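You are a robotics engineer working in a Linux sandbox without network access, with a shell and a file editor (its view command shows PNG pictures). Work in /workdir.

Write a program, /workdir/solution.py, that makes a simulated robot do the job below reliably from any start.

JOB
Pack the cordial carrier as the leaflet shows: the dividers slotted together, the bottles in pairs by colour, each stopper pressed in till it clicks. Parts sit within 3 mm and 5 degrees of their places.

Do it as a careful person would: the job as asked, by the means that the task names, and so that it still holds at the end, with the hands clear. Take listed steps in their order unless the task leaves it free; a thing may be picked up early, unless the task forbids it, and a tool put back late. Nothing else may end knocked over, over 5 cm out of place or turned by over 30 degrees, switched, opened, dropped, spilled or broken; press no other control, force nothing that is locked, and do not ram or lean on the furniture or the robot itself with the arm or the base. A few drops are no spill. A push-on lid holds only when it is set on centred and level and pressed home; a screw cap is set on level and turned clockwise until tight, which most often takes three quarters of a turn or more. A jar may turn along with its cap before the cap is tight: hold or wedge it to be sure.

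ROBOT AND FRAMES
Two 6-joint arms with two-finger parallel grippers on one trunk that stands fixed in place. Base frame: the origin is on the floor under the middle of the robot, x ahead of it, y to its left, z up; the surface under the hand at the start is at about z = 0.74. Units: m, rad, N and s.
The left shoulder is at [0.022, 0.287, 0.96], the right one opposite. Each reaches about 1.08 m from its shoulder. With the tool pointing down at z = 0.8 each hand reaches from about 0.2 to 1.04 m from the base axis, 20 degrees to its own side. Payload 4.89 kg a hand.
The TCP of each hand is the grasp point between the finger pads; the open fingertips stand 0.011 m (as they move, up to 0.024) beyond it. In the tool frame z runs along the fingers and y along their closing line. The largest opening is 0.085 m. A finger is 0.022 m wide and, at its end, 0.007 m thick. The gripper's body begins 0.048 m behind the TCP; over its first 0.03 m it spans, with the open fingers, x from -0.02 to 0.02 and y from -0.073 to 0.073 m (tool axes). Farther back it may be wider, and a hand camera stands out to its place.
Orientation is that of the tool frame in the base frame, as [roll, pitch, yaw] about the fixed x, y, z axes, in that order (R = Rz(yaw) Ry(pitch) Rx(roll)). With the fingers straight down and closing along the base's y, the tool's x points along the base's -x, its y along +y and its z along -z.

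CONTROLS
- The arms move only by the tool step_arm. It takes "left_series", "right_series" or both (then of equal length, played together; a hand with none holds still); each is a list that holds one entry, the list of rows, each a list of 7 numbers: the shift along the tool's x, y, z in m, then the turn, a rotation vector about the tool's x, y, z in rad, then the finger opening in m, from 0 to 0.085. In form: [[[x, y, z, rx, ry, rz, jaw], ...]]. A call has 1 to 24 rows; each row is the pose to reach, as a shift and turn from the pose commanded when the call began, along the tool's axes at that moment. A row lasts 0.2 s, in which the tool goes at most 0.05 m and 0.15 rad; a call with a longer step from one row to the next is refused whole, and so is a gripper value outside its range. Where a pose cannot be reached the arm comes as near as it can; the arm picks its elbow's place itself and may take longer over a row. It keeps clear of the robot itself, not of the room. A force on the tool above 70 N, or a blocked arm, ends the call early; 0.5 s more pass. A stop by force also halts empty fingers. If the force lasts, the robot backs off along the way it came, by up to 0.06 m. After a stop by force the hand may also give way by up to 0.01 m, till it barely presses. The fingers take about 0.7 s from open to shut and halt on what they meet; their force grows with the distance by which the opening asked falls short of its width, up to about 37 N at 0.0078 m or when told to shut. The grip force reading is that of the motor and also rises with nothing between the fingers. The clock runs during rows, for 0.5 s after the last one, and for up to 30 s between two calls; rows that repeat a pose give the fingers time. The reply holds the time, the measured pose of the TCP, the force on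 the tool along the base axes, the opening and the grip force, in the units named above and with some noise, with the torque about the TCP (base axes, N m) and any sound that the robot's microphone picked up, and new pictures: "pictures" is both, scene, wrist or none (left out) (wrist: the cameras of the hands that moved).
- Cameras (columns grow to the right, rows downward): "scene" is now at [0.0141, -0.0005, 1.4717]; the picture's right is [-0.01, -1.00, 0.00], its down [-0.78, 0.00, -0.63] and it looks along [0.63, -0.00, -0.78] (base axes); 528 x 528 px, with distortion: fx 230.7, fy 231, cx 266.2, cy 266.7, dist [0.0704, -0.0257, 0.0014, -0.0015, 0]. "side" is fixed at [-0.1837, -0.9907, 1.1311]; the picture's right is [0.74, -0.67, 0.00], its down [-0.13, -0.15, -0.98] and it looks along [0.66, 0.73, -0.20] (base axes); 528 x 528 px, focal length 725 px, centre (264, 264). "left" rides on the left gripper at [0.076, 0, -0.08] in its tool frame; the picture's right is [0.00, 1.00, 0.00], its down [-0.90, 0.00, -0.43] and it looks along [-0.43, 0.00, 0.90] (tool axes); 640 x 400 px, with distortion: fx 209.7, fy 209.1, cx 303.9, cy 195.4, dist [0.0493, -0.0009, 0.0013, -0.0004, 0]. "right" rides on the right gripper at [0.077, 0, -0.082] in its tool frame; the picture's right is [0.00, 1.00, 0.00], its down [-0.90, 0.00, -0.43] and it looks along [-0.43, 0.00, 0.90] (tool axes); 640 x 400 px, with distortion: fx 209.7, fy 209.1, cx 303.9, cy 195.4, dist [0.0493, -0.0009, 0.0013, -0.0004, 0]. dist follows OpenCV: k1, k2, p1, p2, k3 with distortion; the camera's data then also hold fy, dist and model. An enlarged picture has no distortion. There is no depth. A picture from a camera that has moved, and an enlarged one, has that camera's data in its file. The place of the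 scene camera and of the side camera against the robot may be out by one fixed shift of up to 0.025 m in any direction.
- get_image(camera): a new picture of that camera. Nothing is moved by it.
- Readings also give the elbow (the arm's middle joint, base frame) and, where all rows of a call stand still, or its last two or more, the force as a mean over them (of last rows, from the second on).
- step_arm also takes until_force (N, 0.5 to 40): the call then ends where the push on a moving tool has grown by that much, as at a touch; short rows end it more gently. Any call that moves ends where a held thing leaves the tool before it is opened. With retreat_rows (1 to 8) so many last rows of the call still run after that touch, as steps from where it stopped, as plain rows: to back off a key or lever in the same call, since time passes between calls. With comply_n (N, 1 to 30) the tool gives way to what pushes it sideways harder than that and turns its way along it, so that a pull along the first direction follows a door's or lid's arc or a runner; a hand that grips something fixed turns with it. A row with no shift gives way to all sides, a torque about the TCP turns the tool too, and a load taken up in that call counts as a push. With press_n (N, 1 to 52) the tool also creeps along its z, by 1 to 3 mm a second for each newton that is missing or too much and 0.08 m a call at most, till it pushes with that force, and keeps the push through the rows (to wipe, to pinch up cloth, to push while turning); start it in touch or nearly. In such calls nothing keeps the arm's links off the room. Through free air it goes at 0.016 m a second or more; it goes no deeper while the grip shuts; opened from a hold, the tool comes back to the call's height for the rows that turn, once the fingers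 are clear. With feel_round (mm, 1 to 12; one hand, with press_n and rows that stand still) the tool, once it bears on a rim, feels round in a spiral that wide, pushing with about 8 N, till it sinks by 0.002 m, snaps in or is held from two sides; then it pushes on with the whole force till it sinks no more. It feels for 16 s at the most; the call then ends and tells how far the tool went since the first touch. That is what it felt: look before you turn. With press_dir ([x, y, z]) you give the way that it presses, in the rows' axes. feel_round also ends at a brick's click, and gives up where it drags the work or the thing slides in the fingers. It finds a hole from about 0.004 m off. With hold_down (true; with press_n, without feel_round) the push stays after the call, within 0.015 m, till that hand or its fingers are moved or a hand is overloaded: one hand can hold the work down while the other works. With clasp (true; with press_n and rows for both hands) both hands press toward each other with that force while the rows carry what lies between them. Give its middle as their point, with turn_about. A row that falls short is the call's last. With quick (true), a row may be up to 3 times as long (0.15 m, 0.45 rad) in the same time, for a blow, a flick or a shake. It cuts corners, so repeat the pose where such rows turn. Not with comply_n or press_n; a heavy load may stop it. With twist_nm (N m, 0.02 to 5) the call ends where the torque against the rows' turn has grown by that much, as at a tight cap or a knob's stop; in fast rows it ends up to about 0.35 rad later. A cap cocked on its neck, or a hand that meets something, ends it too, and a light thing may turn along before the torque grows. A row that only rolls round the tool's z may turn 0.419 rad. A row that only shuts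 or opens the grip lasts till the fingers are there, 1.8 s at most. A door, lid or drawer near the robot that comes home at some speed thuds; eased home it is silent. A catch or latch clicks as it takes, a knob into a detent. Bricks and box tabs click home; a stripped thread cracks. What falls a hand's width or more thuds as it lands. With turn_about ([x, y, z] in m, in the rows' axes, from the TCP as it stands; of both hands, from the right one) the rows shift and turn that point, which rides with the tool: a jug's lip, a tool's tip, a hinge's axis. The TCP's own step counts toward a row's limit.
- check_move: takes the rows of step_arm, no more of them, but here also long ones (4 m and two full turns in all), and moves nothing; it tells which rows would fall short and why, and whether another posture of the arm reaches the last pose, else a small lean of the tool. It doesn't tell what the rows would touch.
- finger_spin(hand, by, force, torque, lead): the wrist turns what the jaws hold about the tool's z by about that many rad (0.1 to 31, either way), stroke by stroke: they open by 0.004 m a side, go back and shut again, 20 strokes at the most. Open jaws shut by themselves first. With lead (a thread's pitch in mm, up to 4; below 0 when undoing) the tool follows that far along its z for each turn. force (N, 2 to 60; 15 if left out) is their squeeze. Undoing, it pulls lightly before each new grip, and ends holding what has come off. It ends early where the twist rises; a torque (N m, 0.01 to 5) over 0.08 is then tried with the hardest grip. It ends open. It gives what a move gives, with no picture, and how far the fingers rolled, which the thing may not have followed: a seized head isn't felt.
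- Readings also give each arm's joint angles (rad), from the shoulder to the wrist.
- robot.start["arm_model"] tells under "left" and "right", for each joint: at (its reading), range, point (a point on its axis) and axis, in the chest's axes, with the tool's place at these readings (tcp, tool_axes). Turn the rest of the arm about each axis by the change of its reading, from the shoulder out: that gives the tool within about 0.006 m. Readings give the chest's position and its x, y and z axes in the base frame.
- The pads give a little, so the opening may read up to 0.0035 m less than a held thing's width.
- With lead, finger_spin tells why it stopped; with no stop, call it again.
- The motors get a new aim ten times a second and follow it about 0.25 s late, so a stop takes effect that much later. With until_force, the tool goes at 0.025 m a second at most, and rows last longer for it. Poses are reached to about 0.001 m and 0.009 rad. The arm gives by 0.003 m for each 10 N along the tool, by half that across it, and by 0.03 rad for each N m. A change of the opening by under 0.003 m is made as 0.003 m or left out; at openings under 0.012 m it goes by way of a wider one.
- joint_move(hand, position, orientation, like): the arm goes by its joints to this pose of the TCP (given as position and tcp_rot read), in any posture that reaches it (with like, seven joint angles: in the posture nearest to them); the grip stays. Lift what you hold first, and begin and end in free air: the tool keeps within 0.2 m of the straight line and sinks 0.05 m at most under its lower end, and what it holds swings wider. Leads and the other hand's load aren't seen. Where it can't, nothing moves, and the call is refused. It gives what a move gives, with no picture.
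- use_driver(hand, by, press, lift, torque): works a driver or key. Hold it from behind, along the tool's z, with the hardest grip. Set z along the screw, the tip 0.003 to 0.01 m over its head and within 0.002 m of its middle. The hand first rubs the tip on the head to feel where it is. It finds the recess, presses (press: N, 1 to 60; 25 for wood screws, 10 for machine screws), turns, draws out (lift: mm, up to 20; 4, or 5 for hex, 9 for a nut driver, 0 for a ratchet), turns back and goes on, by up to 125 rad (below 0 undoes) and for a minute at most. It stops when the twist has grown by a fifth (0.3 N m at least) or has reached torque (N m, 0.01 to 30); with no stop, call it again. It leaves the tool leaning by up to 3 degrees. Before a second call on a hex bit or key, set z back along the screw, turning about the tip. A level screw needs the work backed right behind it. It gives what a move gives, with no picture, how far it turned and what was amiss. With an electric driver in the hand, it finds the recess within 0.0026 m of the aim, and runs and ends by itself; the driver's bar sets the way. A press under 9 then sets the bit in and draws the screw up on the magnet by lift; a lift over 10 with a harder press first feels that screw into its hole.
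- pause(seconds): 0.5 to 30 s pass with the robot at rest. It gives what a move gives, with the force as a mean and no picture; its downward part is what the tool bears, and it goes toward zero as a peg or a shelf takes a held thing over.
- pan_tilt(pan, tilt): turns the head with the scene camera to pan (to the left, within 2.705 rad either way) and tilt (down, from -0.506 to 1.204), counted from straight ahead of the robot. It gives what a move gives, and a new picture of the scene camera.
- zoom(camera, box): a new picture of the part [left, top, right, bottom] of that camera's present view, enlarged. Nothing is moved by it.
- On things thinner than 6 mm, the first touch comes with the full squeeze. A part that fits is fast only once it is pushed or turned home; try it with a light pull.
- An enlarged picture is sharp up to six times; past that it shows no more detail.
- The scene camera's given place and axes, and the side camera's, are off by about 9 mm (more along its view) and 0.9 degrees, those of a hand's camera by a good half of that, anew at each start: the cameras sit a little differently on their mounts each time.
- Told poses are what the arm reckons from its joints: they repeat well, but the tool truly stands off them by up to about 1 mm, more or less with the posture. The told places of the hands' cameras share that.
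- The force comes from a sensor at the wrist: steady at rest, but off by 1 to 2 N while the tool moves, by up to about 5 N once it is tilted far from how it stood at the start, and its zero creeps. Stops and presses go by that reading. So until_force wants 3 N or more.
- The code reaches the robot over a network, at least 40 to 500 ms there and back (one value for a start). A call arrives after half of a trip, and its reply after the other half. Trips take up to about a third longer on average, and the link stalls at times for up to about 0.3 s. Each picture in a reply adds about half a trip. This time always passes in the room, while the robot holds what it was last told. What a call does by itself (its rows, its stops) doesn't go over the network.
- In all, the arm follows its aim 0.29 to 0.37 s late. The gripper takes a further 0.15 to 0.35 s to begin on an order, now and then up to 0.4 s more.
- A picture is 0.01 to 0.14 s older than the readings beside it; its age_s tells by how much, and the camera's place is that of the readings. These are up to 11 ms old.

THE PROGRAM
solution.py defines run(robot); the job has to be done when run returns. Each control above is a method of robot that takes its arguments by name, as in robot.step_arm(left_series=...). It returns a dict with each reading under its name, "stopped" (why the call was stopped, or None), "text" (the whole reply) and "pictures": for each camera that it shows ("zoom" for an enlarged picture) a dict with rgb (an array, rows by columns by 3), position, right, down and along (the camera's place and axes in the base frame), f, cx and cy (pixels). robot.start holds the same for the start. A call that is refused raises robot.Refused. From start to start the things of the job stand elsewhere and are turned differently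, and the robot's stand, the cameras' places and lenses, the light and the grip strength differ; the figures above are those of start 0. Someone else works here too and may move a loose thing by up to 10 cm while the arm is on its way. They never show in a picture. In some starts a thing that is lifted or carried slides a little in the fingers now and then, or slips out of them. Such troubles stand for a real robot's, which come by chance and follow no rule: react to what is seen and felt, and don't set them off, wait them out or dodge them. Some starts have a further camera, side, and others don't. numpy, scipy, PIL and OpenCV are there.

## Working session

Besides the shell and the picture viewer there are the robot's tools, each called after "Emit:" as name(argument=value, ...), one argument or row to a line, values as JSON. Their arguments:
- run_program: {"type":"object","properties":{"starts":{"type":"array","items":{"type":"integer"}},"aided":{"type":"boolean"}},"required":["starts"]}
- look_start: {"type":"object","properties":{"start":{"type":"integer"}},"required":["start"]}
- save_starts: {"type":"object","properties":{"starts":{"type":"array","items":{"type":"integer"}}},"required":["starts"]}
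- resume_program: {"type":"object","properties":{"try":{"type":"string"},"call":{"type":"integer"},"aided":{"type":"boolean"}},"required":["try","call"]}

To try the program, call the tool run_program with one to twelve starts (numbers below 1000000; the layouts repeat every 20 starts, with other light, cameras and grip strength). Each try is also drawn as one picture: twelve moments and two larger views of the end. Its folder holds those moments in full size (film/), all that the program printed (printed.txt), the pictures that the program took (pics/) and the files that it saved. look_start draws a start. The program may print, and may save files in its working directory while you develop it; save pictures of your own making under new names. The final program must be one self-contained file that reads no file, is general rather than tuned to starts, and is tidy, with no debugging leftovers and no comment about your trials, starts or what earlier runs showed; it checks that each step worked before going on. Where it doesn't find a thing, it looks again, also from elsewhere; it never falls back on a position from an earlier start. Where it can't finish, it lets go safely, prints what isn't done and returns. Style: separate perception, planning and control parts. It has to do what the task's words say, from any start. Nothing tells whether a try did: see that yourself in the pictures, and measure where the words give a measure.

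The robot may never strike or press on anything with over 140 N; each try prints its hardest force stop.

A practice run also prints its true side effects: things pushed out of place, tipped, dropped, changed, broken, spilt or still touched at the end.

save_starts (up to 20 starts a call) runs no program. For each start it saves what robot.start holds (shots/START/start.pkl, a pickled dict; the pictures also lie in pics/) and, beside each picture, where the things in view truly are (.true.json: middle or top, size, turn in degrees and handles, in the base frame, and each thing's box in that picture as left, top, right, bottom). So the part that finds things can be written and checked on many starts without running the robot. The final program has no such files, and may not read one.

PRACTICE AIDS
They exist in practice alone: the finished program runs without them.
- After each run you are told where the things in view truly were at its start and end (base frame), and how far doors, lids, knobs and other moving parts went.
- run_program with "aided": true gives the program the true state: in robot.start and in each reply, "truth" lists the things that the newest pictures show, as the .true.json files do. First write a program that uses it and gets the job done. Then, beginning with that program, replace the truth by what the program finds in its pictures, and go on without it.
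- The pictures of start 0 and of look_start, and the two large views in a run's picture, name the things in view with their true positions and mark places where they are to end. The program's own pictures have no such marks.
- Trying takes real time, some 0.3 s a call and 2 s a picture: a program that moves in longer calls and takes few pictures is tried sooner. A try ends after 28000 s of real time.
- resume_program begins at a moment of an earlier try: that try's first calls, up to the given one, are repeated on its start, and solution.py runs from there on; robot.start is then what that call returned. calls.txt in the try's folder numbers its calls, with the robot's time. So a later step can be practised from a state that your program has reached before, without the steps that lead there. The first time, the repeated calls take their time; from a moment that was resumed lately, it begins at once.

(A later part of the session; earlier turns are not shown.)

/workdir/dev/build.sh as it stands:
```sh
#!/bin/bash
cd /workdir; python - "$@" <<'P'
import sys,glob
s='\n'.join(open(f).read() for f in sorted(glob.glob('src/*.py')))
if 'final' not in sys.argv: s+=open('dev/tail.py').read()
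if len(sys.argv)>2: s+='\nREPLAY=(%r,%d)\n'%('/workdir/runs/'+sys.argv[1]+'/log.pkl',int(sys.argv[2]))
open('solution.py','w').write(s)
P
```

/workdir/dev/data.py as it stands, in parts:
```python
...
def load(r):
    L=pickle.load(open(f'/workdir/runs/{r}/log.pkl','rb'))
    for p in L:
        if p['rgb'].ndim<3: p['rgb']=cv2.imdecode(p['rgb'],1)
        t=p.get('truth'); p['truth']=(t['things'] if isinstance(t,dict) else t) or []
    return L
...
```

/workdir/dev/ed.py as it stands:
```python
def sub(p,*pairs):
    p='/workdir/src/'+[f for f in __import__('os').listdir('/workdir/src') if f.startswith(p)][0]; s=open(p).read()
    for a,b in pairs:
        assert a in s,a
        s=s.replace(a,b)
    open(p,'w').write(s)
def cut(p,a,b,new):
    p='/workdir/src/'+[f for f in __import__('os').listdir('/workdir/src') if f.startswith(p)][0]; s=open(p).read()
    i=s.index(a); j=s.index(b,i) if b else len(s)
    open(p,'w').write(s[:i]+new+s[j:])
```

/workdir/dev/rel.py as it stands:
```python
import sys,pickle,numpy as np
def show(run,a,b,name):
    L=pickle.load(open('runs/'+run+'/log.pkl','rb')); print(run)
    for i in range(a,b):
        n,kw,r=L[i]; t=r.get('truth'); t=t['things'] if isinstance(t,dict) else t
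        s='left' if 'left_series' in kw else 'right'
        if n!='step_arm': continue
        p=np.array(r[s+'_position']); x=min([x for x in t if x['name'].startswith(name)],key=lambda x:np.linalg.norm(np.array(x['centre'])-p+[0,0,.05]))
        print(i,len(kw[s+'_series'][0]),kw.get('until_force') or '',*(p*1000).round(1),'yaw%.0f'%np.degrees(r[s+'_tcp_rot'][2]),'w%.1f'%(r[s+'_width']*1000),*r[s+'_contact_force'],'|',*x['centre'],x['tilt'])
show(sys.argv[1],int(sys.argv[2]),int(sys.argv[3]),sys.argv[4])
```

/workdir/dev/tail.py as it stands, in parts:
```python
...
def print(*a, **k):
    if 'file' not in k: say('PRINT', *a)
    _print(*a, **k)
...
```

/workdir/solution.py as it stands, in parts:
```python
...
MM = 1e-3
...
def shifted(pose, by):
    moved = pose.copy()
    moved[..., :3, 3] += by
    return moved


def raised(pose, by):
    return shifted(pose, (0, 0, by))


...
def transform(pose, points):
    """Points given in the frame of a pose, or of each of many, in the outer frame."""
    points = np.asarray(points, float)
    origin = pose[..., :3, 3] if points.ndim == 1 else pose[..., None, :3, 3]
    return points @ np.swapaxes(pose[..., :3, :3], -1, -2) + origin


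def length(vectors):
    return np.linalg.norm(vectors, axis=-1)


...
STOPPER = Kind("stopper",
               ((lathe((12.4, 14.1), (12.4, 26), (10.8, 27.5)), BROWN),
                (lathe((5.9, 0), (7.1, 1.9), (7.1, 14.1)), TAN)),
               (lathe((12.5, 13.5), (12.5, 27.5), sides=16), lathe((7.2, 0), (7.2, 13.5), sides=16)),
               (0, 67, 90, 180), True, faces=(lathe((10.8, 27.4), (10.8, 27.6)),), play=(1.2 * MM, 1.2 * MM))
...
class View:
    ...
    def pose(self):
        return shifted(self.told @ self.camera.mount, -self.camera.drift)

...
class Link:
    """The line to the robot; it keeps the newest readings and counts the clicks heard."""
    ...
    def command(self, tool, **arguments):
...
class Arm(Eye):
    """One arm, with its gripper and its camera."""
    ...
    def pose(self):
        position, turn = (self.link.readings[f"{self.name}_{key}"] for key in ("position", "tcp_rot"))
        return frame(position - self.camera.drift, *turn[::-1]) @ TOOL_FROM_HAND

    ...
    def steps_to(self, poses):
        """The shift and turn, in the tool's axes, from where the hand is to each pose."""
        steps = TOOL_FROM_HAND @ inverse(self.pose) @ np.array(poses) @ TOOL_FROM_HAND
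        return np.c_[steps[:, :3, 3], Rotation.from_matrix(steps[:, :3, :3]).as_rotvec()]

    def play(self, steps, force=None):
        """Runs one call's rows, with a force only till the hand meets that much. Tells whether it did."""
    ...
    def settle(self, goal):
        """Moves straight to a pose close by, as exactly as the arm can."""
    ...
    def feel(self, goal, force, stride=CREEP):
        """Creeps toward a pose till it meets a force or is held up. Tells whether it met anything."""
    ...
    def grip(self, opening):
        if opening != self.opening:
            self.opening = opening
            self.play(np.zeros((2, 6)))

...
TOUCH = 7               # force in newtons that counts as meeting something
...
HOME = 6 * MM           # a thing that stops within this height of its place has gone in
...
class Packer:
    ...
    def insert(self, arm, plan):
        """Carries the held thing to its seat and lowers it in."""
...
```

```bash
cd /workdir && python dev/rel.py 020_start44 309 330 elde; python dev/rel2.py runs/020_*; python - <<'P'
import pickle
L=pickle.load(open('runs/020_start44/log.pkl','rb'))
print(L[311][2]['text'][:1800])
P
```

```text
020_start44
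309 23 7 592.4 -38.8 901.9 yaw150 w22.8 -0.1 -0.4 -1.5 | 0.593 -0.039 0.838 0
310 16 7 591.5 -39.3 882.2 yaw150 w22.8 -0.2 -0.2 -2.2 | 0.591 -0.039 0.818 0
311 2  591.5 -39.4 882.1 yaw150 w22.8 -0.9 0.1 3.5 | 0.592 -0.04 0.818 0
312 2  591.5 -39.4 882.2 yaw150 w38.0 0.0 -0.4 0.0 | 0.594 -0.037 0.818 0
313 6  592.6 -39.9 925.0 yaw150 w38.0 0.1 -0.9 -0.7 | 0.594 -0.037 0.818 0
315 2  593.7 -37.9 926.8 yaw150 w38.0 -0.3 -0.6 -1.1 | 0.594 -0.037 0.818 0
316 2  593.8 -37.8 926.9 yaw150 w38.0 -0.2 -0.8 -0.7 | 0.594 -0.037 0.818 0
317 2  593.8 -37.8 926.8 yaw150 w38.0 0.1 -0.3 -0.6 | 0.594 -0.037 0.818 0
318 20 7 593.7 -37.9 881.8 yaw150 w38.0 -0.1 -0.3 -0.1 | 0.594 -0.037 0.818 0
319 2  593.7 -37.9 881.8 yaw151 w22.8 0.0 0.0 -0.1 | 0.594 -0.038 0.818 0
320 2  593.5 -37.7 886.6 yaw151 w22.4 0.1 -0.7 -2.7 | 0.593 -0.037 0.823 0
321 2  593.5 -37.8 888.4 yaw151 w22.4 -0.3 -0.3 -2.8 | 0.593 -0.037 0.825 0
322 2  593.5 -37.8 887.5 yaw151 w22.4 -0.4 -0.5 -2.8 | 0.593 -0.037 0.824 0
323 2  591.4 -38.8 887.6 yaw151 w22.4 0.7 -0.5 -3.1 | 0.591 -0.038 0.824 0
324 9 7 591.8 -38.7 881.7 yaw151 w22.4 0.2 -0.6 -2.1 | 0.592 -0.038 0.818 0
325 2  592.1 -38.8 881.6 yaw150 w22.4 0.7 -0.2 2.3 | 0.592 -0.038 0.818 0
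326 2  592.0 -38.7 881.7 yaw150 w37.6 -0.1 -0.4 -0.1 | 0.59 -0.041 0.818 0
327 6  591.6 -38.7 924.4 yaw150 w37.6 -0.2 -0.9 -0.7 | 0.59 -0.041 0.818 0
329 2  590.5 -41.7 926.4 yaw150 w37.6 0.2 -0.5 -0.7 | 0.59 -0.041 0.818 0
start44 g40 (1,2|F4) (1,1|F2) (0,4|F4) (0,-4|F2) (1,1|F4) (0,0|F3) (1,-1|F2) (0,2|F2) (1,1|F2) (0,0|F2)
start49 g44 (0,0|F2) (1,0|F2) (0,0|F2) (0,0|F2) (0,0|F4) (-1,0|F2) (0,0|F2) (0,0|F4)
start53 g36 (0,1|F2) (0,1|F4) (0,0|F2) (0,0|F3) (0,0|F2) (0,1|F2) (0,0|F5) (0,0|F5) (0,0|F4)
start54 g28 (0,0|F2) (0,1|F2) (-1,0|F3) (1,0|F3) (1,0|F2) (0,0|F2) (1,0|F3) (0,0|F4) (0,0|F4)
start55 g31 (0,0|F2) (0,0|F2) (0,0|F4) (1,1|F2) (0,0|F2) (0,0|F2) (0,0|F4) (0,0|F4)
start56 g34 (0,1|F2) (1,0|F2) (0,-1|F2) (0,1|F2) (0,0|F2) (-1,0|F3) (-1,0|F2)
start57 g30 (0,0|F2) (1,0|F3) (0,0|F2) (0,-1|F2) (0,0|F2) (0,-1|F3)
start58 g30 (0,0|F2) (1,0|F2) (0,0|F2) (0,0|F3) (0,0|F2) (0,0|F2) (0,0|F4)
start59 g38 (0,0|F2) (0,0|F3) (0,0|F2) (0,0|F2) (0,0|F2) (1,0|F2) (0,0|F2)
start62 g27 (0,0|F4) (1,0|F2) (1,0|F2) (1,0|F2) (0,0|F2) (0,0|F3) (0,0|F4) (1,0|F5) (0,0|F4)
start64 g30 (0,-1|F2) (0,0|F3) (0,0|F2) (0,0|F2) (0,0|F3) (0,0|F2)
start72 g42 (-1,0|F3) (0,0|F2) (0,0|F2) (0,1|F3) (0,0|F2) (0,0|F2) (0,0|F4)
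[(np.float64(0.0), 56), (np.float64(1.0), 33), (np.float64(2.0), 2), (np.float64(4.0), 2)]
time: 578.0
left_position: [0.5915, -0.0394, 0.8821]
left_tcp_rot: [-3.131, -0.012, 2.614]
left_contact_force: [-0.9, 0.1, 3.5]
left_ft_torque: [0.08, 0.04, 0.01]
left_width: 0.0228
left_grip_force: 40.1
left_joint angles: [0.518, 0.614, 0.0, 1.438, 2.042, 1.56, -0.009]
left_elbow: [0.2699, 0.2931, 1.3071]
right_position: [0.4016, -0.5607, 1.0793]
right_tcp_rot: [-3.138, 0.004, -3.138]
right_contact_force: [0.7, 0.6, 0.5]
right_ft_torque: [-0.13, 0.09, 0.02]
right_width: 0.02
right_grip_force: 0.1
right_joint angles: [-0.761, -0.354, 0.0, 2.021, 1.674, 1.571, -0.764]
right_elbow: [-0.042, -0.3129, 1.3591]
left joints allow a turn about the tool's z of: [2.967, -2.967]
chest position: [-0.0001, 0.0002, 0.9601]
chest axes: [[1.0, 0.0, 0.0001], [0.0, 1.0, 0.0], [-0.0001, 0.0, 1.0]]
head pan, tilt: [-0.07, 0.649]
```

```bash
cd /workdir && bash dev/build.sh final && cat >> solution.py <<'P'


def run(robot):
    link = Link.__new__(Link); link.robot, link.readings, link.clicks = robot, dict(robot.start), 0
    import pickle
    S = pickle.load(open('/workdir/shots/4/start.pkl', 'rb'))
    for k in ('arm_model',): link.readings.setdefault(k, S[k])
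    link.readings['pictures'] = S['pictures']
    arm = Arm(link, 'left'); arm.opening = 0.0
    home = arm.pose.copy()
    def bottle():
        t = link.readings['truth']; t = t['things'] if isinstance(t, dict) else t
        return np.array(min(t, key=lambda x: length(np.array(x['centre']) - arm.pose[:3, 3] + (0, 0, .063)))['centre'])
    def rows(ws, **kw):
        link.command('step_arm', left_series=[[[0, 0, 0, 0, 0, 0, w] for w in ws]], **kw)
        arm.opening = ws[-1]
    def push(d): arm.play(arm.steps_to([raised(arm.pose, -d * MM)] * 2))
    def A(): push(2); rows([.038] * 2)
    def B(): w = arm.width; push(2); rows([w - .003, w - .003, w + .001, w + .001, w + .004, .038])
    def C(): push(5); rows([.038] * 2)
    def D(): w = arm.width; push(2); rows([w - .002] * 2); rows([w + .002] * 2); rows([.038] * 2)
    b0 = bottle(); out = {}
    for n in range(10):
        for f in (A, B, C, D):
            arm.settle(raised(home, (6 + 0.3 * n) * MM))
            arm.feel(raised(arm.pose, -20 * MM), TOUCH)
            a = bottle(); f(); link.command('pause', seconds=.5); b = bottle()
            m = (b - a) @ arm.pose[:3, :3] / MM
            out.setdefault(f.__name__, []).append('%.0f,%.0f' % (m[0] + .01, m[1] + .01))
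            arm.settle(shifted(home, (b - b0) * (1, 1, 0)))
            arm.grip(0)
            arm.settle(raised(arm.pose, 6 * MM))
    for k, v in out.items(): print(k, ' '.join(v).replace('-0', '0'))
P
ls shots | head -3
```

```text
0
1
10
```

Emit:
resume_program(
  try="020_start44",
  call=310,
  aided=true,
)

```text
start 44: the program crashed; ended at 790 s after 132 calls; force stops 0; side effects: gift bottle0 is still touched; picture: runs/021_start44/film.png
truly, at the start (base frame, m): short divider middle [0.59, -0.25, 0.782], turned 0.0 degrees; short divider middle [0.59, -0.31, 0.782], turned 0.0 degrees; handle divider middle [0.725, -0.33, 0.818], turned -90.0 degrees; elderflower gift bottle middle [0.578, 0.297, 0.81], turned -58.0 degrees; elderflower gift bottle middle [0.56, 0.07, 0.81], turned -90.0 degrees; rosehip gift bottle middle [0.56, 0.155, 0.81], turned -90.0 degrees; rosehip gift bottle middle [0.654, 0.198, 0.81], turned 30.0 degrees; sloe gift bottle middle [0.667, 0.38, 0.763], turned -180.0 degrees; sloe gift bottle middle [0.683, 0.105, 0.81], turned -45.0 degrees; cork stopper middle [0.455, -0.447, 0.754], turned -180.0 degrees; cork stopper middle [0.498, -0.347, 0.765], turned -101.0 degrees; cork stopper middle [0.583, -0.491, 0.765], turned 165.0 degrees; cork stopper middle [0.627, -0.349, 0.765], turned 65.0 degrees; cork stopper middle [0.642, -0.504, 0.754], turned 26.0 degrees; cork stopper middle [0.686, -0.392, 0.765], turned -139.0 degrees; bottle carrier middle [0.62, -0.095, 0.786], turned -90.0 degrees
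truly, at the end (base frame, m): short divider middle [0.619, -0.068, 0.79], turned 0.0 degrees; short divider middle [0.62, -0.123, 0.79], turned 1.0 degrees; handle divider middle [0.619, -0.095, 0.826], turned -90.0 degrees; elderflower gift bottle middle [0.591, -0.039, 0.818], turned -98.0 degrees; elderflower gift bottle middle [0.646, -0.039, 0.818], turned -90.0 degrees; rosehip gift bottle middle [0.56, 0.155, 0.81], turned -90.0 degrees; rosehip gift bottle middle [0.654, 0.198, 0.81], turned 30.0 degrees; sloe gift bottle middle [0.667, 0.38, 0.763], turned -180.0 degrees; sloe gift bottle middle [0.683, 0.105, 0.81], turned -45.0 degrees; cork stopper middle [0.455, -0.447, 0.754], turned -180.0 degrees; cork stopper middle [0.498, -0.347, 0.765], turned -101.0 degrees; cork stopper middle [0.583, -0.491, 0.765], turned 165.0 degrees; cork stopper middle [0.627, -0.349, 0.765], turned 65.0 degrees; cork stopper middle [0.642, -0.504, 0.754], turned 26.0 degrees; cork stopper middle [0.686, -0.392, 0.765], turned -139.0 degrees; bottle carrier middle [0.619, -0.095, 0.786], turned -90.0 degrees
Traceback (most recent call last):
  File "solution.py", line 1870, in run
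    arm.settle(raised(arm.pose, 6 * MM))
    ~~~~~~~~~~^^^^^^^^^^^^^^^^^^^^^^^^^^
  File "solution.py", line 1368, in settle
    self.follow([goal], 0.015)
    ~~~~~~~~~~~^^^^^^^^^^^^^^^
  File "solution.py", line 1362, in follow
    raise Setback(f"the {self.name} hand fell short of its aim")
<run_path>.Setback: the left hand fell short of its aim
```

```bash
cd /workdir && ls runs/021_start44; tail -14 runs/021_start44/calls.txt | cut -c1-400; cat runs/021_start44/printed.txt | head
```

```text
calls.txt
film
film.png
printed.txt
solution.py
429 767.0 s step_arm
430 768.4 s step_arm
431 772.4 s step_arm
432 773.7 s pause
433 775.7 s step_arm
434 777.1 s step_arm
435 778.5 s step_arm
436 779.9 s step_arm
437 781.9 s step_arm
438 783.3 s step_arm
439 785.5 s step_arm
440 786.9 s pause
441 788.8 s step_arm
442 790.2 s step_arm
Traceback (most recent call last):
  File "solution.py", line 1870, in run
    arm.settle(raised(arm.pose, 6 * MM))
    ~~~~~~~~~~^^^^^^^^^^^^^^^^^^^^^^^^^^
  File "solution.py", line 1368, in settle
    self.follow([goal], 0.015)
```

```bash
cd /workdir && python - <<'P'
s=open('solution.py').read()
s=s.replace("""            arm.settle(raised(arm.pose, 6 * MM))
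""","""            try: arm.settle(raised(arm.pose, 6 * MM))
            except Setback: print(n, f.__name__, 'short', (arm.pose - home)[:3, 3] * 1000, link.readings['text'][:300])
""")
open('solution.py','w').write(s)
P
```

```text
(no output)
```

Emit:
resume_program(
  try="020_start44",
  call=310,
  aided=true,
)

```text
start 44: the program crashed; ended at 1261 s after 422 calls; force stops 0; side effects: none; picture: runs/022_start44/film.png
truly, at the start (base frame, m): short divider middle [0.59, -0.25, 0.782], turned 0.0 degrees; short divider middle [0.59, -0.31, 0.782], turned 0.0 degrees; handle divider middle [0.725, -0.33, 0.818], turned -90.0 degrees; elderflower gift bottle middle [0.578, 0.297, 0.81], turned -58.0 degrees; elderflower gift bottle middle [0.56, 0.07, 0.81], turned -90.0 degrees; rosehip gift bottle middle [0.56, 0.155, 0.81], turned -90.0 degrees; rosehip gift bottle middle [0.654, 0.198, 0.81], turned 30.0 degrees; sloe gift bottle middle [0.667, 0.38, 0.763], turned -180.0 degrees; sloe gift bottle middle [0.683, 0.105, 0.81], turned -45.0 degrees; cork stopper middle [0.455, -0.447, 0.754], turned -180.0 degrees; cork stopper middle [0.498, -0.347, 0.765], turned -101.0 degrees; cork stopper middle [0.583, -0.491, 0.765], turned 165.0 degrees; cork stopper middle [0.627, -0.349, 0.765], turned 65.0 degrees; cork stopper middle [0.642, -0.504, 0.754], turned 26.0 degrees; cork stopper middle [0.686, -0.392, 0.765], turned -139.0 degrees; bottle carrier middle [0.62, -0.095, 0.786], turned -90.0 degrees
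truly, at the end (base frame, m): short divider middle [0.62, -0.067, 0.79], turned 0.0 degrees; short divider middle [0.62, -0.123, 0.79], turned 0.0 degrees; handle divider middle [0.62, -0.095, 0.826], turned -90.0 degrees; elderflower gift bottle middle [0.592, -0.039, 0.818], turned -98.0 degrees; elderflower gift bottle middle [0.647, -0.039, 0.818], turned -91.0 degrees; rosehip gift bottle middle [0.56, 0.155, 0.81], turned -90.0 degrees; rosehip gift bottle middle [0.654, 0.198, 0.81], turned 30.0 degrees; sloe gift bottle middle [0.667, 0.38, 0.763], turned -180.0 degrees; sloe gift bottle middle [0.683, 0.105, 0.81], turned -45.0 degrees; cork stopper middle [0.455, -0.447, 0.754], turned -180.0 degrees; cork stopper middle [0.498, -0.347, 0.765], turned -101.0 degrees; cork stopper middle [0.583, -0.491, 0.765], turned 165.0 degrees; cork stopper middle [0.627, -0.349, 0.765], turned 65.0 degrees; cork stopper middle [0.642, -0.504, 0.754], turned 26.0 degrees; cork stopper middle [0.686, -0.392, 0.765], turned -139.0 degrees; bottle carrier middle [0.62, -0.095, 0.786], turned -90.0 degrees
1 C short [0.5 0.1 0.6] time: 715.9
left_position: [0.5922, -0.0393, 0.8829]
left_tcp_rot: [-3.129, -0.012, 2.615]
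left_contact_force: [0.1, -0.5, -2.2]
left_ft_torque: [0.05, 0.03, 0.0]
left_width: 0.022
left_grip_force: 39.4
left_joint angles: [0.517, 0.614, 0.0, 1.438, 2.039, 1.559, -0.01]
left_elbow: [0.2701, 0.293, 1.
3 C short [-0.1 -0.4  0.6] time: 854.9
left_position: [0.5916, -0.0398, 0.8829]
left_tcp_rot: [-3.131, -0.012, 2.615]
left_contact_force: [0.7, 0.5, -2.1]
left_ft_torque: [-0.1, 0.11, -0.02]
left_width: 0.022
left_grip_force: 40.2
left_joint angles: [0.518, 0.614, 0.0, 1.438, 2.039, 1.56, -0.01]
left_elbow: [0.269, 0.293, 1.3
Traceback (most recent call last):
  File "solution.py", line 1868, in run
    arm.settle(shifted(home, (b - b0) * (1, 1, 0)))
    ~~~~~~~~~~^^^^^^^^^^^^^^^^^^^^^^^^^^^^^^^^^^^^^
  File "solution.py", line 1368, in settle
    self.follow([goal], 0.015)
    ~~~~~~~~~~~^^^^^^^^^^^^^^^
  File "solution.py", line 1362, in follow
    raise Setback(f"the {self.name} hand fell short of its aim")
<run_path>.Setback: the left hand fell short of its aim
```

```bash
cd /workdir && python - <<'P'
s=open('solution.py').read()
a=s.index("    b0 = bottle(); out = {}")
s=s[:a]+'''    b0 = bottle(); out = {}
    def go(p):
        for _ in range(2):
            try: return arm.settle(p)
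            except Setback: pass
    try:
      for n in range(10):
        for f in (A, B, C, D):
            go(raised(home, (6 + 0.3 * n) * MM))
            arm.feel(raised(arm.pose, -20 * MM), TOUCH)
            a = bottle(); f(); link.command('pause', seconds=.5); b = bottle()
            m = (b - a) @ arm.pose[:3, :3] / MM
            out.setdefault(f.__name__, []).append('%.0f,%.0f' % (m[0] + .01, m[1] + .01))
            go(raised(arm.pose, 10 * MM))
            go(shifted(home, (b - b0) * (1, 1, 0)))
            arm.grip(0)
            go(raised(arm.pose, 6 * MM))
    finally:
      for k, v in out.items(): print(k, ' '.join(v).replace('-0', '0'))
'''
open('solution.py','w').write(s)
P
```

```text
(no output)
```

Emit:
resume_program(
  try="020_start44",
  call=310,
  aided=true,
)

```text
start 44: the program ran to its end; ended at 1521 s after 595 calls; force stops 0; side effects: gift bottle0 is still touched; picture: runs/023_start44/film.png
truly, at the start (base frame, m): short divider middle [0.59, -0.25, 0.782], turned 0.0 degrees; short divider middle [0.59, -0.31, 0.782], turned 0.0 degrees; handle divider middle [0.725, -0.33, 0.818], turned -90.0 degrees; elderflower gift bottle middle [0.578, 0.297, 0.81], turned -58.0 degrees; elderflower gift bottle middle [0.56, 0.07, 0.81], turned -90.0 degrees; rosehip gift bottle middle [0.56, 0.155, 0.81], turned -90.0 degrees; rosehip gift bottle middle [0.654, 0.198, 0.81], turned 30.0 degrees; sloe gift bottle middle [0.667, 0.38, 0.763], turned -180.0 degrees; sloe gift bottle middle [0.683, 0.105, 0.81], turned -45.0 degrees; cork stopper middle [0.455, -0.447, 0.754], turned -180.0 degrees; cork stopper middle [0.498, -0.347, 0.765], turned -101.0 degrees; cork stopper middle [0.583, -0.491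, 0.765], turned 165.0 degrees; cork stopper middle [0.627, -0.349, 0.765], turned 65.0 degrees; cork stopper middle [0.642, -0.504, 0.754], turned 26.0 degrees; cork stopper middle [0.686, -0.392, 0.765], turned -139.0 degrees; bottle carrier middle [0.62, -0.095, 0.786], turned -90.0 degrees
truly, at the end (base frame, m): short divider middle [0.619, -0.067, 0.79], turned 0.0 degrees; short divider middle [0.619, -0.123, 0.79], turned 0.0 degrees; handle divider middle [0.62, -0.095, 0.826], turned -90.0 degrees; elderflower gift bottle middle [0.591, -0.039, 0.823], turned -98.0 degrees; elderflower gift bottle middle [0.646, -0.039, 0.818], turned -91.0 degrees; rosehip gift bottle middle [0.56, 0.155, 0.81], turned -90.0 degrees; rosehip gift bottle middle [0.654, 0.198, 0.81], turned 30.0 degrees; sloe gift bottle middle [0.667, 0.38, 0.763], turned -180.0 degrees; sloe gift bottle middle [0.683, 0.105, 0.81], turned -45.0 degrees; cork stopper middle [0.455, -0.447, 0.754], turned -180.0 degrees; cork stopper middle [0.498, -0.347, 0.765], turned -101.0 degrees; cork stopper middle [0.583, -0.491, 0.765], turned 165.0 degrees; cork stopper middle [0.627, -0.349, 0.765], turned 65.0 degrees; cork stopper middle [0.642, -0.504, 0.754], turned 26.0 degrees; cork stopper middle [0.686, -0.392, 0.765], turned -139.0 degrees; bottle carrier middle [0.619, -0.095, 0.786], turned -90.0 degrees
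A 1,3 0,0 1,3 0,0 0,0 1,-1 0,0 0,4 2,2 1,3
B 2,4 0,1 2,4 0,0 0,0 -1,0 2,4 1,-1 0,0 -1,0
C 2,3 1,-1 1,-1 0,0 0,0 0,0 0,0 0,0 2,4 1,-1
D 0,0 -1,0 1,-1 0,0 0,0 2,3 0,0 0,0 -1,0 0,0
```

```bash
cd /workdir && python - <<'P'
s=open('solution.py').read()
s=s.replace("for n in range(10):\n        for f in (A, B, C, D):","for n in range(24):\n        for f in (A, D, E):").replace("(6 + 0.3 * n)","(6 + 0.13 * n)")
s=s.replace("    b0 = bottle(); out = {}","    def E(): w = arm.width; push(2); rows([w - .001] * 2); rows([.038] * 2)\n    b0 = bottle(); out = {}")
open('solution.py','w').write(s)
P
```

```text
(no output)
```

Emit:
resume_program(
  try="020_start44",
  call=310,
  aided=true,
)

```text
start 44: the program ran to its end; ended at 2276 s after 1079 calls; force stops 0; side effects: gift bottle0 is still touched; picture: runs/024_start44/film.png
truly, at the start (base frame, m): short divider middle [0.59, -0.25, 0.782], turned 0.0 degrees; short divider middle [0.59, -0.31, 0.782], turned 0.0 degrees; handle divider middle [0.725, -0.33, 0.818], turned -90.0 degrees; elderflower gift bottle middle [0.578, 0.297, 0.81], turned -58.0 degrees; elderflower gift bottle middle [0.56, 0.07, 0.81], turned -90.0 degrees; rosehip gift bottle middle [0.56, 0.155, 0.81], turned -90.0 degrees; rosehip gift bottle middle [0.654, 0.198, 0.81], turned 30.0 degrees; sloe gift bottle middle [0.667, 0.38, 0.763], turned -180.0 degrees; sloe gift bottle middle [0.683, 0.105, 0.81], turned -45.0 degrees; cork stopper middle [0.455, -0.447, 0.754], turned -180.0 degrees; cork stopper middle [0.498, -0.347, 0.765], turned -101.0 degrees; cork stopper middle [0.583, -0.491, 0.765], turned 165.0 degrees; cork stopper middle [0.627, -0.349, 0.765], turned 65.0 degrees; cork stopper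 middle [0.642, -0.504, 0.754], turned 26.0 degrees; cork stopper middle [0.686, -0.392, 0.765], turned -139.0 degrees; bottle carrier middle [0.62, -0.095, 0.786], turned -90.0 degrees
truly, at the end (base frame, m): short divider middle [0.619, -0.067, 0.79], turned 0.0 degrees; short divider middle [0.62, -0.123, 0.79], turned 0.0 degrees; handle divider middle [0.619, -0.095, 0.826], turned -90.0 degrees; elderflower gift bottle middle [0.591, -0.039, 0.824], turned -98.0 degrees; elderflower gift bottle middle [0.646, -0.039, 0.818], turned -91.0 degrees; rosehip gift bottle middle [0.56, 0.155, 0.81], turned -90.0 degrees; rosehip gift bottle middle [0.654, 0.198, 0.81], turned 30.0 degrees; sloe gift bottle middle [0.667, 0.38, 0.763], turned -180.0 degrees; sloe gift bottle middle [0.683, 0.105, 0.81], turned -45.0 degrees; cork stopper middle [0.455, -0.447, 0.754], turned -180.0 degrees; cork stopper middle [0.498, -0.347, 0.765], turned -101.0 degrees; cork stopper middle [0.583, -0.491, 0.765], turned 165.0 degrees; cork stopper middle [0.627, -0.349, 0.765], turned 65.0 degrees; cork stopper middle [0.642, -0.504, 0.754], turned 26.0 degrees; cork stopper middle [0.686, -0.392, 0.765], turned -139.0 degrees; bottle carrier middle [0.62, -0.095, 0.786], turned -90.0 degrees
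A 1,3 0,0 0,0 0,0 0,0 1,3 1,-1 0,-1 1,-1 2,3 0,0 0,0 0,0 -1,0 0,0 -1,0 0,0 -1,2 0,0 -1,0 1,-1 -1,0 0,-1 0,0
D 0,1 0,0 0,1 0,0 0,0 0,0 0,0 0,0 2,3 -1,0 -1,0 0,0 0,1 1,1 -1,0 2,3 0,-1 0,0 0,0 1,1 0,0 0,0 0,0 0,0
E -1,0 0,0 0,-1 0,0 0,0 0,0 0,0 0,2 -1,0 1,-1 0,0 0,1 0,0 1,1 0,0 0,0 1,3 -1,0 0,0 0,2 0,0 0,0 0,0 -1,0
```

```bash
cd /workdir && python - <<'P'
import sys; sys.path.insert(0,'dev')
from ed import sub
sub('f',('''        world, seat = self.world, plan.seat
        for _ in range(2):
            if not self.scout.check_mouth''','''        world, seat = self.world, plan.seat
        for _ in range(4):
            if not self.scout.check_mouth'''),
('''takes it once more if it is off the middle''','''takes it again while it is off the middle'''),
('''            if seat.kind is STOPPER and length(transform(plan.grasp.pose @ arm.load.pose, STOPPER.middle) - STOPPER.middle) > HOME:
''','''            if seat.kind is STOPPER and plan.grasp.slide(arm.load) > HOME:
'''))
sub('d',('''    doubt: float = 3.5 * MM     # by how much the width may turn out otherwise
''','''    doubt: float = 3.5 * MM     # by how much the width may turn out otherwise

    def slide(self, load):
        """How far the middle of a held thing is from where this grasp should have it."""
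        return length(transform(self.pose, load.middle) - load.kind.middle)
'''))
P
bash dev/build.sh; python -m pyflakes solution.py 2>&1 | head; awk 'length>120{print FILENAME": "FNR": "length}' src/*.py; cat src/c_perception.py
```

```text
python3.13: No module named pyflakes
src/b_models.py: 244: 125
src/d_planning.py: 148: 123
src/e_control.py: 50: 121

# ---------------------------------------------------------------- perception

@dataclass
class Camera:
    """What has been learnt about a camera: where it truly sits, and its colour cast."""
    mount: np.ndarray = field(default_factory=lambda: np.eye(4))
    grey: np.ndarray = field(default_factory=lambda: np.array([0.97, 1.03, 1.0], np.float32))
    drift: np.ndarray = field(default_factory=lambda: np.zeros(3))      # of its arm's reckoning
    grain: float = 0.2 * MM                                             # how exactly it can place an edge


class View:
    """One picture, freed of distortion, with the place from which it was taken."""

    def __init__(self, picture, camera, fingers=()):
        self.camera, self.fingers = camera, list(fingers)
        self.focal = picture["f"]
        self.centre = np.array([picture["cx"], picture["cy"]]) - 0.5
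        self.rgb = np.ascontiguousarray(picture["rgb"], np.uint8)
        if picture.get("dist") is not None:
            ideal = np.array([[self.focal, 0, self.centre[0]], [0, self.focal, self.centre[1]], [0, 0, 1]])
            lens = ideal.copy()
            lens[1, 1] = picture.get("fy", self.focal)
            self.rgb = cv2.undistort(self.rgb, lens, np.asarray(picture["dist"], float), None, ideal)
        self.told = told_pose(picture)
        self.blurred = {}

    @property
    def pose(self):
        return shifted(self.told @ self.camera.mount, -self.camera.drift)

    @property
    def eye(self):
        return self.pose[:3, 3]

    def local(self, points):
        pose = self.pose
        return (points - pose[:3, 3]) @ pose[:3, :3]

    def project(self, points):
        local = self.local(points)
        return local[..., :2] / np.maximum(local[..., 2:], 0.01) * self.focal + self.centre

    def pixel(self, point):
        """The size of a pixel at a point."""
        return max(self.local(point)[2], 0.01) / self.focal

    def sees(self, points, solids=()):
        """Whether points lie in the picture with neither the fingers nor the solids before them."""
        pixels = self.project(points)
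        seen = ((pixels > 2) & (pixels < np.array(self.rgb.shape[1::-1]) - 3)).all(-1)
        for solid, pose in [*self.fingers, *solids]:
            back = inverse(pose)
            seen &= ~solid.blocks(transform(back, self.eye), transform(back, points))
        return seen

    def sample(self, pixels, spacing):
        """The balanced colours at a 2-D array of pixels that lie about this many pixels apart."""
        blur = max(1, round(0.6 * spacing))
        if blur not in self.blurred:
            self.blurred[blur] = cv2.GaussianBlur(self.rgb.astype(np.float32), (0, 0), blur)
        colours = cv2.remap(self.blurred[blur], pixels.astype(np.float32), None, cv2.INTER_LINEAR,
                            borderMode=cv2.BORDER_REPLICATE)
        return colours / self.camera.grey


def told_pose(picture):
    """The pose of the camera as a picture's data give it."""
    left, _, right = np.linalg.svd(np.array([picture["right"], picture["down"], picture["along"]]).T)
    pose = frame(picture["position"])
    pose[:3, :3] = left @ right
    return pose


class Chart:
    """A level patch of the room on which views are laid out as if seen from above."""

    def __init__(self, centre, reach, cell):
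        self.centre, self.cell = np.asarray(centre, float), cell
        self.half = np.ceil(np.broadcast_to(reach, 2) / cell).astype(int)
        self.shape = tuple(2 * self.half[::-1] + 1)
        x, y = np.meshgrid(*(np.arange(-n, n + 1) * cell for n in self.half))
        self.points = self.centre + np.dstack([x, y, np.zeros_like(x)])

    def colours(self, view):
        return view.sample(view.project(self.points), self.cell / view.pixel(self.centre))

    def seen(self, view):
        """One where the view shows the patch, zero outside it and behind the fingers."""
        shown = np.zeros(view.rgb.shape[:2], np.float32)
        shown[2:-2, 2:-2] = 1
        for solid, pose in view.fingers:
            outline = cv2.convexHull(view.project(transform(pose, solid.corners)).astype(np.int32))
            cv2.fillConvexPoly(shown, outline, 0)
        return cv2.remap(shown, view.project(self.points).astype(np.float32), None, cv2.INTER_NEAREST)

    def draw(self, view, solids):
        """Numbers each cell by the solid that covers it in the view, from one; zero for none."""
        eye = view.eye
        labels = np.zeros(self.shape, np.uint8)
        depths = [length(transform(pose, solid.middle) - eye) for solid, pose in solids]
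        for index in np.argsort(depths)[::-1]:
            solid, pose = solids[index]
            rays = transform(pose, solid.corners) - eye
            cast = eye + rays * (self.centre[2] - eye[2]) / np.minimum(rays[:, 2:], -0.01)
            cells = ((cast - self.centre)[:, :2] / self.cell + self.half) * 16
            cv2.fillConvexPoly(labels, cv2.convexHull(cells.astype(np.int32)), int(index) + 1, shift=4)
        return labels


def match(kind, poses, views, reach):
    """Slides each pose sideways, by up to reach, to where the colours suit it best.

    Returns things scored by how much of their outline is filled with their
    colour, less how much of that colour lies around it.
    """
    centre = np.mean([transform(pose, kind.middle) for pose in poses], 0)
    cell = np.clip(kind.radius / 30, 1 * MM, 6 * MM)
    slide = int(np.ceil(reach / cell))
    stencil = Chart(centre, 1.6 * kind.radius + 6 * cell, cell)
    chart = Chart(centre, (stencil.half + slide - 0.5) * cell, cell)
    rim = cv2.getStructuringElement(cv2.MORPH_ELLIPSE, (9, 9))
    sums = np.zeros((len(poses), 4, 2 * slide + 1, 2 * slide + 1), np.float32)
    for view in views:
        rgb, seen = chart.colours(view), chart.seen(view)
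        evidence = [(colour(rgb) * seen).astype(np.float32) for _, colour in kind.looks]
        for index, pose in enumerate(poses):
            labels = stencil.draw(view, [(solid, pose) for solid, _ in kind.looks])
            inside = (labels > 0).astype(np.float32)
            around = cv2.dilate(inside, rim) - inside
            for number, shows in enumerate(evidence, 1):
                sums[index, 0] += cv2.matchTemplate(shows, (labels == number).astype(np.float32), cv2.TM_CCORR)
            sums[index, 1] += cv2.matchTemplate(0.8 * seen + 0.2, inside, cv2.TM_CCORR)
            sums[index, 2] += cv2.matchTemplate(evidence[0], around, cv2.TM_CCORR)
            sums[index, 3] += cv2.matchTemplate(seen, around, cv2.TM_CCORR)
    scores = sums[:, 0] / (sums[:, 1] + 1) - sums[:, 2] / (sums[:, 3] + 1)
    found = []
    for pose, score in zip(poses, scores):
        row, column = np.unravel_index(score.argmax(), score.shape)
        found.append(Thing(kind, shifted(pose, np.array([column - slide, row - slide, 0]) * cell), score.max()))
    return sorted(found, key=lambda thing: -thing.score)


def outline(view, solid, pose):
    """Points spread along a solid's outline in a view, and the outward direction at each."""
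    corners = transform(pose, solid.corners)
    pixels = view.project(corners)
    order = cv2.convexHull(pixels.astype(np.float32), returnPoints=False).ravel()
    after = np.roll(order, -1)
    sides = pixels[after] - pixels[order]
    ends = np.cumsum(length(sides))
    count = int(np.clip(ends[-1] / 5, 24, 120))
    along = (np.arange(count) + 0.5) / count * ends[-1]
    side = np.searchsorted(ends, along)
    share = 1 - (ends[side] - along) / length(sides[side])
    points = corners[order[side]] + share[:, None] * (corners[after[side]] - corners[order[side]])
    return points, unit(sides[side][:, ::-1] * (1, -1))


@dataclass
class Edges:
    """Outline points of a model, with the edges that a picture shows across each of them."""
    points: np.ndarray      # in the base frame
    normals: np.ndarray     # change of a point's offset as it moves, in the base frame
    by_mount: np.ndarray    # change of its offset as the camera shifts and turns on its mount
    grain: np.ndarray       # how exactly an offset can be read
    offsets: np.ndarray     # how far out each edge lies
    strengths: np.ndarray   # how clear each edge is, with the model's colour inside it
    weights: np.ndarray     # the same, lessened where that colour goes on outside

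    def support(self, moved, slack=0.0):
        """The share of the points that lie on an edge once they have moved out by so much."""
        misses = (self.offsets - np.reshape(moved, (-1, 1))) / np.maximum(1.5 * self.grain, slack)[:, None]
        hits = np.minimum(1.5 * self.strengths, 1) * np.exp(-0.5 * misses ** 2)
        return hits.max(1).sum() / (len(hits) + 5)


def find_edges(view, solid, colour, pose, reach, hiding):
    points, outward = outline(view, solid, pose)
    seen = view.sees(points, hiding)
    if not seen.any():
        return None
    points, outward = points[seen], outward[seen]
    local = view.local(points)
    pixel = local[:, 2] / view.focal
    step = max(1.0, reach / np.median(pixel) / 14)
    across = np.arange(-18, 19) * step
    rays = view.project(points)[:, None] + across[:, None] * outward[:, None]
    beside = 1.5 * step * outward[:, None, ::-1] * (1, -1)
    rgb = sum(view.sample(rays + k * beside, step) for k in (-1, 0, 1)) / 3
    shows = colour(rgb)
    change = length(np.gradient(np.sqrt(rgb + 10), axis=1))
    before, here, behind = change[:, 3:-5], change[:, 4:-4], change[:, 5:-3]
    peaks = here >= maximum_filter1d(change, 5, axis=1)[:, 4:-4]
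    exact = np.clip((behind - before) / np.maximum(2 * (2 * here - before - behind), 1e-6), -0.5, 0.5)
    strengths = peaks * here ** 2 / (here ** 2 + 0.2 ** 2) * np.maximum(shows[:, 2:-6], shows[:, :-8])
    weights = strengths * (1 - 0.8 * np.minimum(shows[:, 6:-2], shows[:, 8:]))
    normals = np.c_[outward, -(outward * local[:, :2]).sum(1) / local[:, 2]]
    return Edges(points, normals @ view.pose[:3, :3].T, -np.c_[normals, np.cross(local, normals)],
                 np.maximum(0.8 * pixel, view.camera.grain), (across[4:-4] + exact * step) * pixel[:, None],
                 strengths, weights)


def gather_edges(kind, pose, views, reach, hiding):
    found = []
    looks = [*kind.looks, *((face, ANY) for face in kind.faces)]
    if kind.glass:
        looks = [(solid, ANY) for solid in (*kind.glass, *(solid for solid, _ in looks))]
    for view, (solid, colour) in itertools.product(views, looks):
        own = [(other, pose) for other, _ in kind.looks if other is not solid]
        found.append(find_edges(view, solid, colour, pose, reach, own + list(hiding)))
    found = [vars(edges).values() for edges in found if edges]
    return Edges(*map(np.concatenate, zip(*found))) if found else None


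def freedom(shift, turn):
    """How far a pose may be off: millimetres along, and degrees about, each of three axes."""
    return np.r_[np.broadcast_to(shift, 3) * MM, np.broadcast_to(turn, 3) * DEG]


FIXED = freedom(0, 0)


def refine(thing, views, free, reach, hiding=(), axes=np.eye(3), mount_free=FIXED):
    """Fits a thing's outline to the edges that lie within reach of it in the views.

    free is the freedom of its pose along the given axes. With mount_free the
    camera that took the views is moved on its mount as well. The score of the
    result is the share of its outline that has an edge on it.
    """
    kind, camera = thing.kind, views[0].camera
    pivot, mount, pose = thing.middle, camera.mount, thing.pose
    scale, state = np.r_[free, mount_free], np.zeros(12)
    for reach in np.geomspace(reach, min(reach, 1.2 * MM), 2 + int(reach > 2.5 * MM) + int(reach > 6 * MM)):
        edges = gather_edges(kind, pose, views, reach, hiding)
        if edges is None:
            return Thing(kind, pose, 0.0)
        levers = np.cross(edges.points - transform(pose, kind.middle), edges.normals)
        slopes = np.c_[edges.normals @ axes, levers @ axes, edges.by_mount] * scale
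        step = np.zeros(12)
        for width in np.geomspace(reach / 2, reach / 6, 8):
            width = np.maximum(width, edges.grain)[:, None]
            nearness = np.exp(-0.5 * ((edges.offsets - (slopes @ step)[:, None]) / width) ** 2)
            share = edges.weights * nearness
            share /= (share.sum(1, keepdims=True) + 0.15) * np.minimum(width, 3 * edges.grain[:, None]) ** 2 * 6
            step = np.linalg.solve(slopes.T @ (slopes * share.sum(1)[:, None]) + np.eye(12),
                                   slopes.T @ (share * edges.offsets).sum(1) - state)
        state += step
        shift, turn, mount_shift, mount_turn = (state * scale).reshape(4, 3)
        pose = twist(pivot + axes @ shift, axes @ turn) @ shifted(thing.pose, -pivot)
        camera.mount = mount @ twist(mount_shift, mount_turn)
    return Thing(kind, pose, edges.support(slopes @ step))


def best_fit(guesses, views, free, hiding=(), axes=np.eye(3)):
    """Refines the likeliest of many guesses, each scored by its odds beforehand, and keeps the best."""
    def promise(guess):
        edges = gather_edges(guess.kind, guess.pose, views, 2 * MM, hiding)
        return edges.support(0.0, 0.7 * MM) * guess.score if edges else 0.0

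    fits = [(refine(guess, views, free, 2 * MM, hiding, axes), guess.score)
            for guess in sorted(guesses, key=promise)[-5:]]
    return max(fits, key=lambda fit: fit[0].score * fit[1])[0]


def find_in_hand(thing, hand, former, views, hiding=()):
    """Where a held thing is, allowing for its having slid down or turned since the hand had a former pose."""
    up, formerly_up = np.array([0, 0, 1.0]), hand[:3, :3] @ former[2, :3]
    ups = unit(np.linspace(up, formerly_up, 1 + round(3 * length(up - formerly_up))))
    guesses = []
    for up, sunk, turned in itertools.product(ups, (4, 2, 1, 0, -1, *range(-2, -34, -2)),
                                              (0, 2, -2, 5, -5, 8, -8, 12, -12, 16, -16)):
        odds = 1 - 0.25 * abs(sunk) * MM / thing.kind.radius - 0.01 * abs(turned)
        if odds > 0.6 and (abs(turned) < 3 or sunk % 4 == 0):
            pose = shifted(hand @ frame(pitch=turned * DEG) @ inverse(hand) @ thing.pose, sunk * MM * up)
            guesses.append(Thing(thing.kind, pose, odds))
    return best_fit(guesses, views, freedom((0.7, 0.7, 1.5), (0.5, 1.5, 0.7)), hiding, hand[:3, :3])


def steadied(before, after):
    """A board's new pose between the fingers, less what they rule out and what is too small to trust."""
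    pinched = frame((0, 0, -15 * MM))
    move = inverse(pinched) @ after @ inverse(before) @ pinched
    (aside, _, along), pitch = move[:3, 3], angles(move)[1]
    trusted = frame((aside * (abs(aside) > 3 * MM), 0, along), pitch=pitch * (abs(pitch) > 1.5 * DEG))
    return pinched @ trusted @ inverse(pinched) @ before


def find_again(thing, views, hiding=()):
    """Where a resting thing is now, if it is still within a few millimetres of where it was."""
    steps = np.arange(-3, 4) * 1.5 * MM
    guesses = [Thing(thing.kind, shifted(thing.pose, by), 1 - 5 * length(by))
               for by in grid(steps, steps, [0]) if length(by) < 5 * MM]
    lying = abs(np.sin(tilt(thing.pose))) > 0.1
    return best_fit(guesses, views, freedom((2, 2, 0.4), (lying, lying, 2)), hiding)


def patches(colour, views, chart, size, known):
    """How well the views agree, at each place on a chart, on a patch of a colour of about this size."""
    shown, seen = np.zeros(chart.shape), np.full(chart.shape, 0.01)
    for view in views:
        visible = chart.seen(view)
        shown += colour(chart.colours(view)) * visible * (chart.draw(view, known) == 0)
        seen += visible
    inner, outer = (cv2.GaussianBlur(shown / seen, (0, 0), blur / chart.cell) for blur in (size / 4, size))
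    return inner - outer


def spots(kind, views, world, centre, reach):
    """Places around a centre, likeliest first, where a thing of this kind may be."""
    size, top = np.clip(kind.radius * 0.7, 0.025, 0.07), world.mat.pose[2, 3] + min(kind.middle[2], 0.04)
    known = [solid for thing in world.things() for solid in thing.solids]
    charts = [Chart((*centre[:2], top - lower * MM), reach, 3 * MM) for lower in (0, 12, 24)]
    contrast = np.max([patches(kind.looks[0][1], views, chart, size, known) for chart in charts], 0)
    peaks = (contrast == maximum_filter(contrast, 2 * int(size / 2 / charts[0].cell) + 1)) & (contrast > 0.12)
    return charts[0].points[peaks][np.argsort(-contrast[peaks])]


def resting_poses(kind, spot, levels):
    """The ways in which a thing may rest on each level with its middle over a spot."""
    poses = []
    for level, rest in itertools.product(levels, kind.rests):
        if kind.round:
            headings = (0,) if rest % 180 == 0 else range(0, 360, 20 if kind.radius < 0.03 else 10)
        else:
            headings = range(0, 180, 6)
        for heading in headings:
            pose = frame(yaw=heading * DEG, pitch=rest * DEG)
            offset = spot - transform(pose, kind.middle)
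            offset[2] = level - transform(pose, kind.corners)[:, 2].min()
            poses.append(shifted(pose, offset))
    return poses


def come_to_rest(thing, views, hiding=()):
    """Fits a thing once more, bolt upright if it is nearly so, else with its y axis level."""
    lean = tilt(thing.pose)
    if 9 * DEG < lean < 171 * DEG:
        return replace(thing, pose=levelled(thing.pose))
    upright = frame(yaw=angles(thing.pose)[0], pitch=np.pi * (lean > np.pi / 2))
    guess = Thing(thing.kind, shifted(upright, thing.middle - transform(upright, thing.kind.middle)))
    return refine(guess, views, freedom((2, 2, 1.5), (0, 0, 2)), 2 * MM, hiding)


def recognise(kind, spot, levels, views, reach, hiding=()):
    """The thing of this kind near a spot that the views bear out best, scored by colour and outline."""
    views = [view for view in views if view.sees(spot[None])[0]]
    best = Thing(kind, frame(spot), 0.0)
    if not views or not len(levels):
        return best
    guesses = match(kind, resting_poses(kind, spot, levels), views, reach)
    rivals = []
    for guess in guesses:
        same_rest = [rival for rival in rivals if abs(tilt(rival.pose) - tilt(guess.pose)) < DEG]
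        twins = [rival for rival in same_rest if guess.pose[:3, 2] @ rival.pose[:3, 2] > np.cos(50 * DEG)
                 and abs(guess.pose[2, 3] - rival.pose[2, 3]) < MM]
        if guess.score > max(0.25, guesses[0].score - 0.3) and len(same_rest) < 4 and not twins:
            rivals.append(guess)
    for guess in rivals:
        thing = refine(guess, views, freedom((5, 5, 2), (4, 4, 10)), 5 * MM, hiding)
        thing = come_to_rest(thing, views, hiding)
        if not kind.round:
            thing = find_again(thing, views, hiding)
        thing.score *= max(0.0, fill(thing, views))
        best = max(best, thing, key=lambda thing: thing.score)
    return best


def fill(thing, views):
    """How well a thing's colour fills its outline and stops there."""
    return match(thing.kind, [thing.pose], views, 0)[0].score


def search(kind, views, world, centre, reach):
    """Things of a kind that the views suggest around a place, likeliest first."""
    found = []
    for spot in spots(kind, views, world, centre, reach)[:24]:
        levels = world.levels(spot)
        if kind is SHORT:
            levels = levels[levels == world.mat.pose[2, 3]]
        found.append(recognise(kind, spot, levels, views, 0.7 * kind.radius))
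    return distinct([thing for thing in found if thing.score > 0.7 * kind.clear and world.bears(thing)], world.things())


def distinct(things, known):
    """The things, likeliest first, without those that would stand inside a likelier or a known one."""
    kept = []
    for thing in sorted(things, key=lambda thing: -thing.score):
        gaps = [solid.distance(transform(inverse(pose), thing.middle))
                for other in [*known, *kept] for solid, pose in other.solids]
        if thing.score > 0 and min(gaps) > 6 * MM:
            kept.append(thing)
    return kept


def find_clutter(views, world, centre, reach):
    """Low mounds round whatever else shows in bright colours on the table."""
    level = world.mat.pose[2, 3] - MAT_THICKNESS
    chart = Chart((*centre[:2], level + 10 * MM), reach, 4 * MM)
    known = [solid for thing in world.things() for solid in thing.solids]
    votes = np.zeros(chart.shape)
    for view in views:
        rgb = chart.colours(view)
        vivid = (VIVID(rgb) + RED(rgb) + PURPLE(rgb)) * (chart.draw(view, known) == 0)
        votes += (vivid - 0.5) * chart.seen(view)
    count, labels = cv2.connectedComponents(cv2.erode((votes > 0).astype(np.uint8), np.ones((5, 5))))
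    mounds = []
    for label in range(1, count):
        points = chart.points[labels == label, :2]
        if len(points) > 150:
            rim = points[ConvexHull(points, qhull_options="QJ").vertices]
            rings = [np.c_[rim + shrink * (points.mean(0) - rim), np.full(len(rim), level + height)]
                     for shrink, height in ((0, 0), (0, 15 * MM), (0.4, 65 * MM))]
            mounds.append(Solid(np.vstack(rings) / MM))
    return mounds


def find_mat(views):
    """The mat, wherever it lies on the table before the robot."""
    guesses = [frame((0.72, 0, TABLE_HEIGHT + MAT_THICKNESS), yaw) for yaw in np.arange(-30, 31, 5) * DEG]
    rough = match(MAT, guesses, views, 0.3)[0]
    return replace(refine(rough, views, freedom((20, 20, 0), (0, 0, 5)), 15 * MM), score=rough.score)


def find_carrier(views, near, reach):
    """The carrier within reach of a pose, however it is turned by up to 45 degrees."""
    rough = match(CARRIER, near @ frame(yaw=np.arange(-42, 43, 7) * DEG), views, reach)[0]
    return replace(refine(rough, views, freedom((10, 10, 0), (0, 0, 5)), 10 * MM), score=rough.score)


def seat_camera(carrier, views, hand, width, close_up):
    """Fits a hand's camera to its mount: its place by the finger pads, its aim by the carrier."""
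    free = freedom((10, 10, 2), (0, 0, 2))
    for reach in (15 * MM, 3 * MM):
        carrier = refine(carrier, views, free, reach, mount_free=freedom(6, 1))
    pads, backs = finger_pads(width)
    for _ in range(4):
        refine(Thing(pads, hand), [close_up], FIXED, 3 * MM, [(back, hand) for back in backs],
               mount_free=freedom(3, 0))
        carrier = refine(carrier, views, free, 2 * MM, mount_free=freedom(0, 0.5))
    return carrier


def balance(view, mat):
    """Sets the colour cast of a view's camera from the mat."""
    points = transform(mat.pose, grid(np.linspace(-0.13, 0.13, 30), np.linspace(-0.37, 0.37, 60), [0]))
    rgb = view.sample(view.project(points)[None], 1)[0]
    rgb = rgb[(GREY(rgb) > 0.1) & view.sees(points) & (rgb.min(1) > 30) & (rgb.max(1) < 235)]
    if len(rgb) > 100:
        view.camera.grey = view.camera.grey * np.median(rgb / rgb.mean(1, keepdims=True), 0)
```

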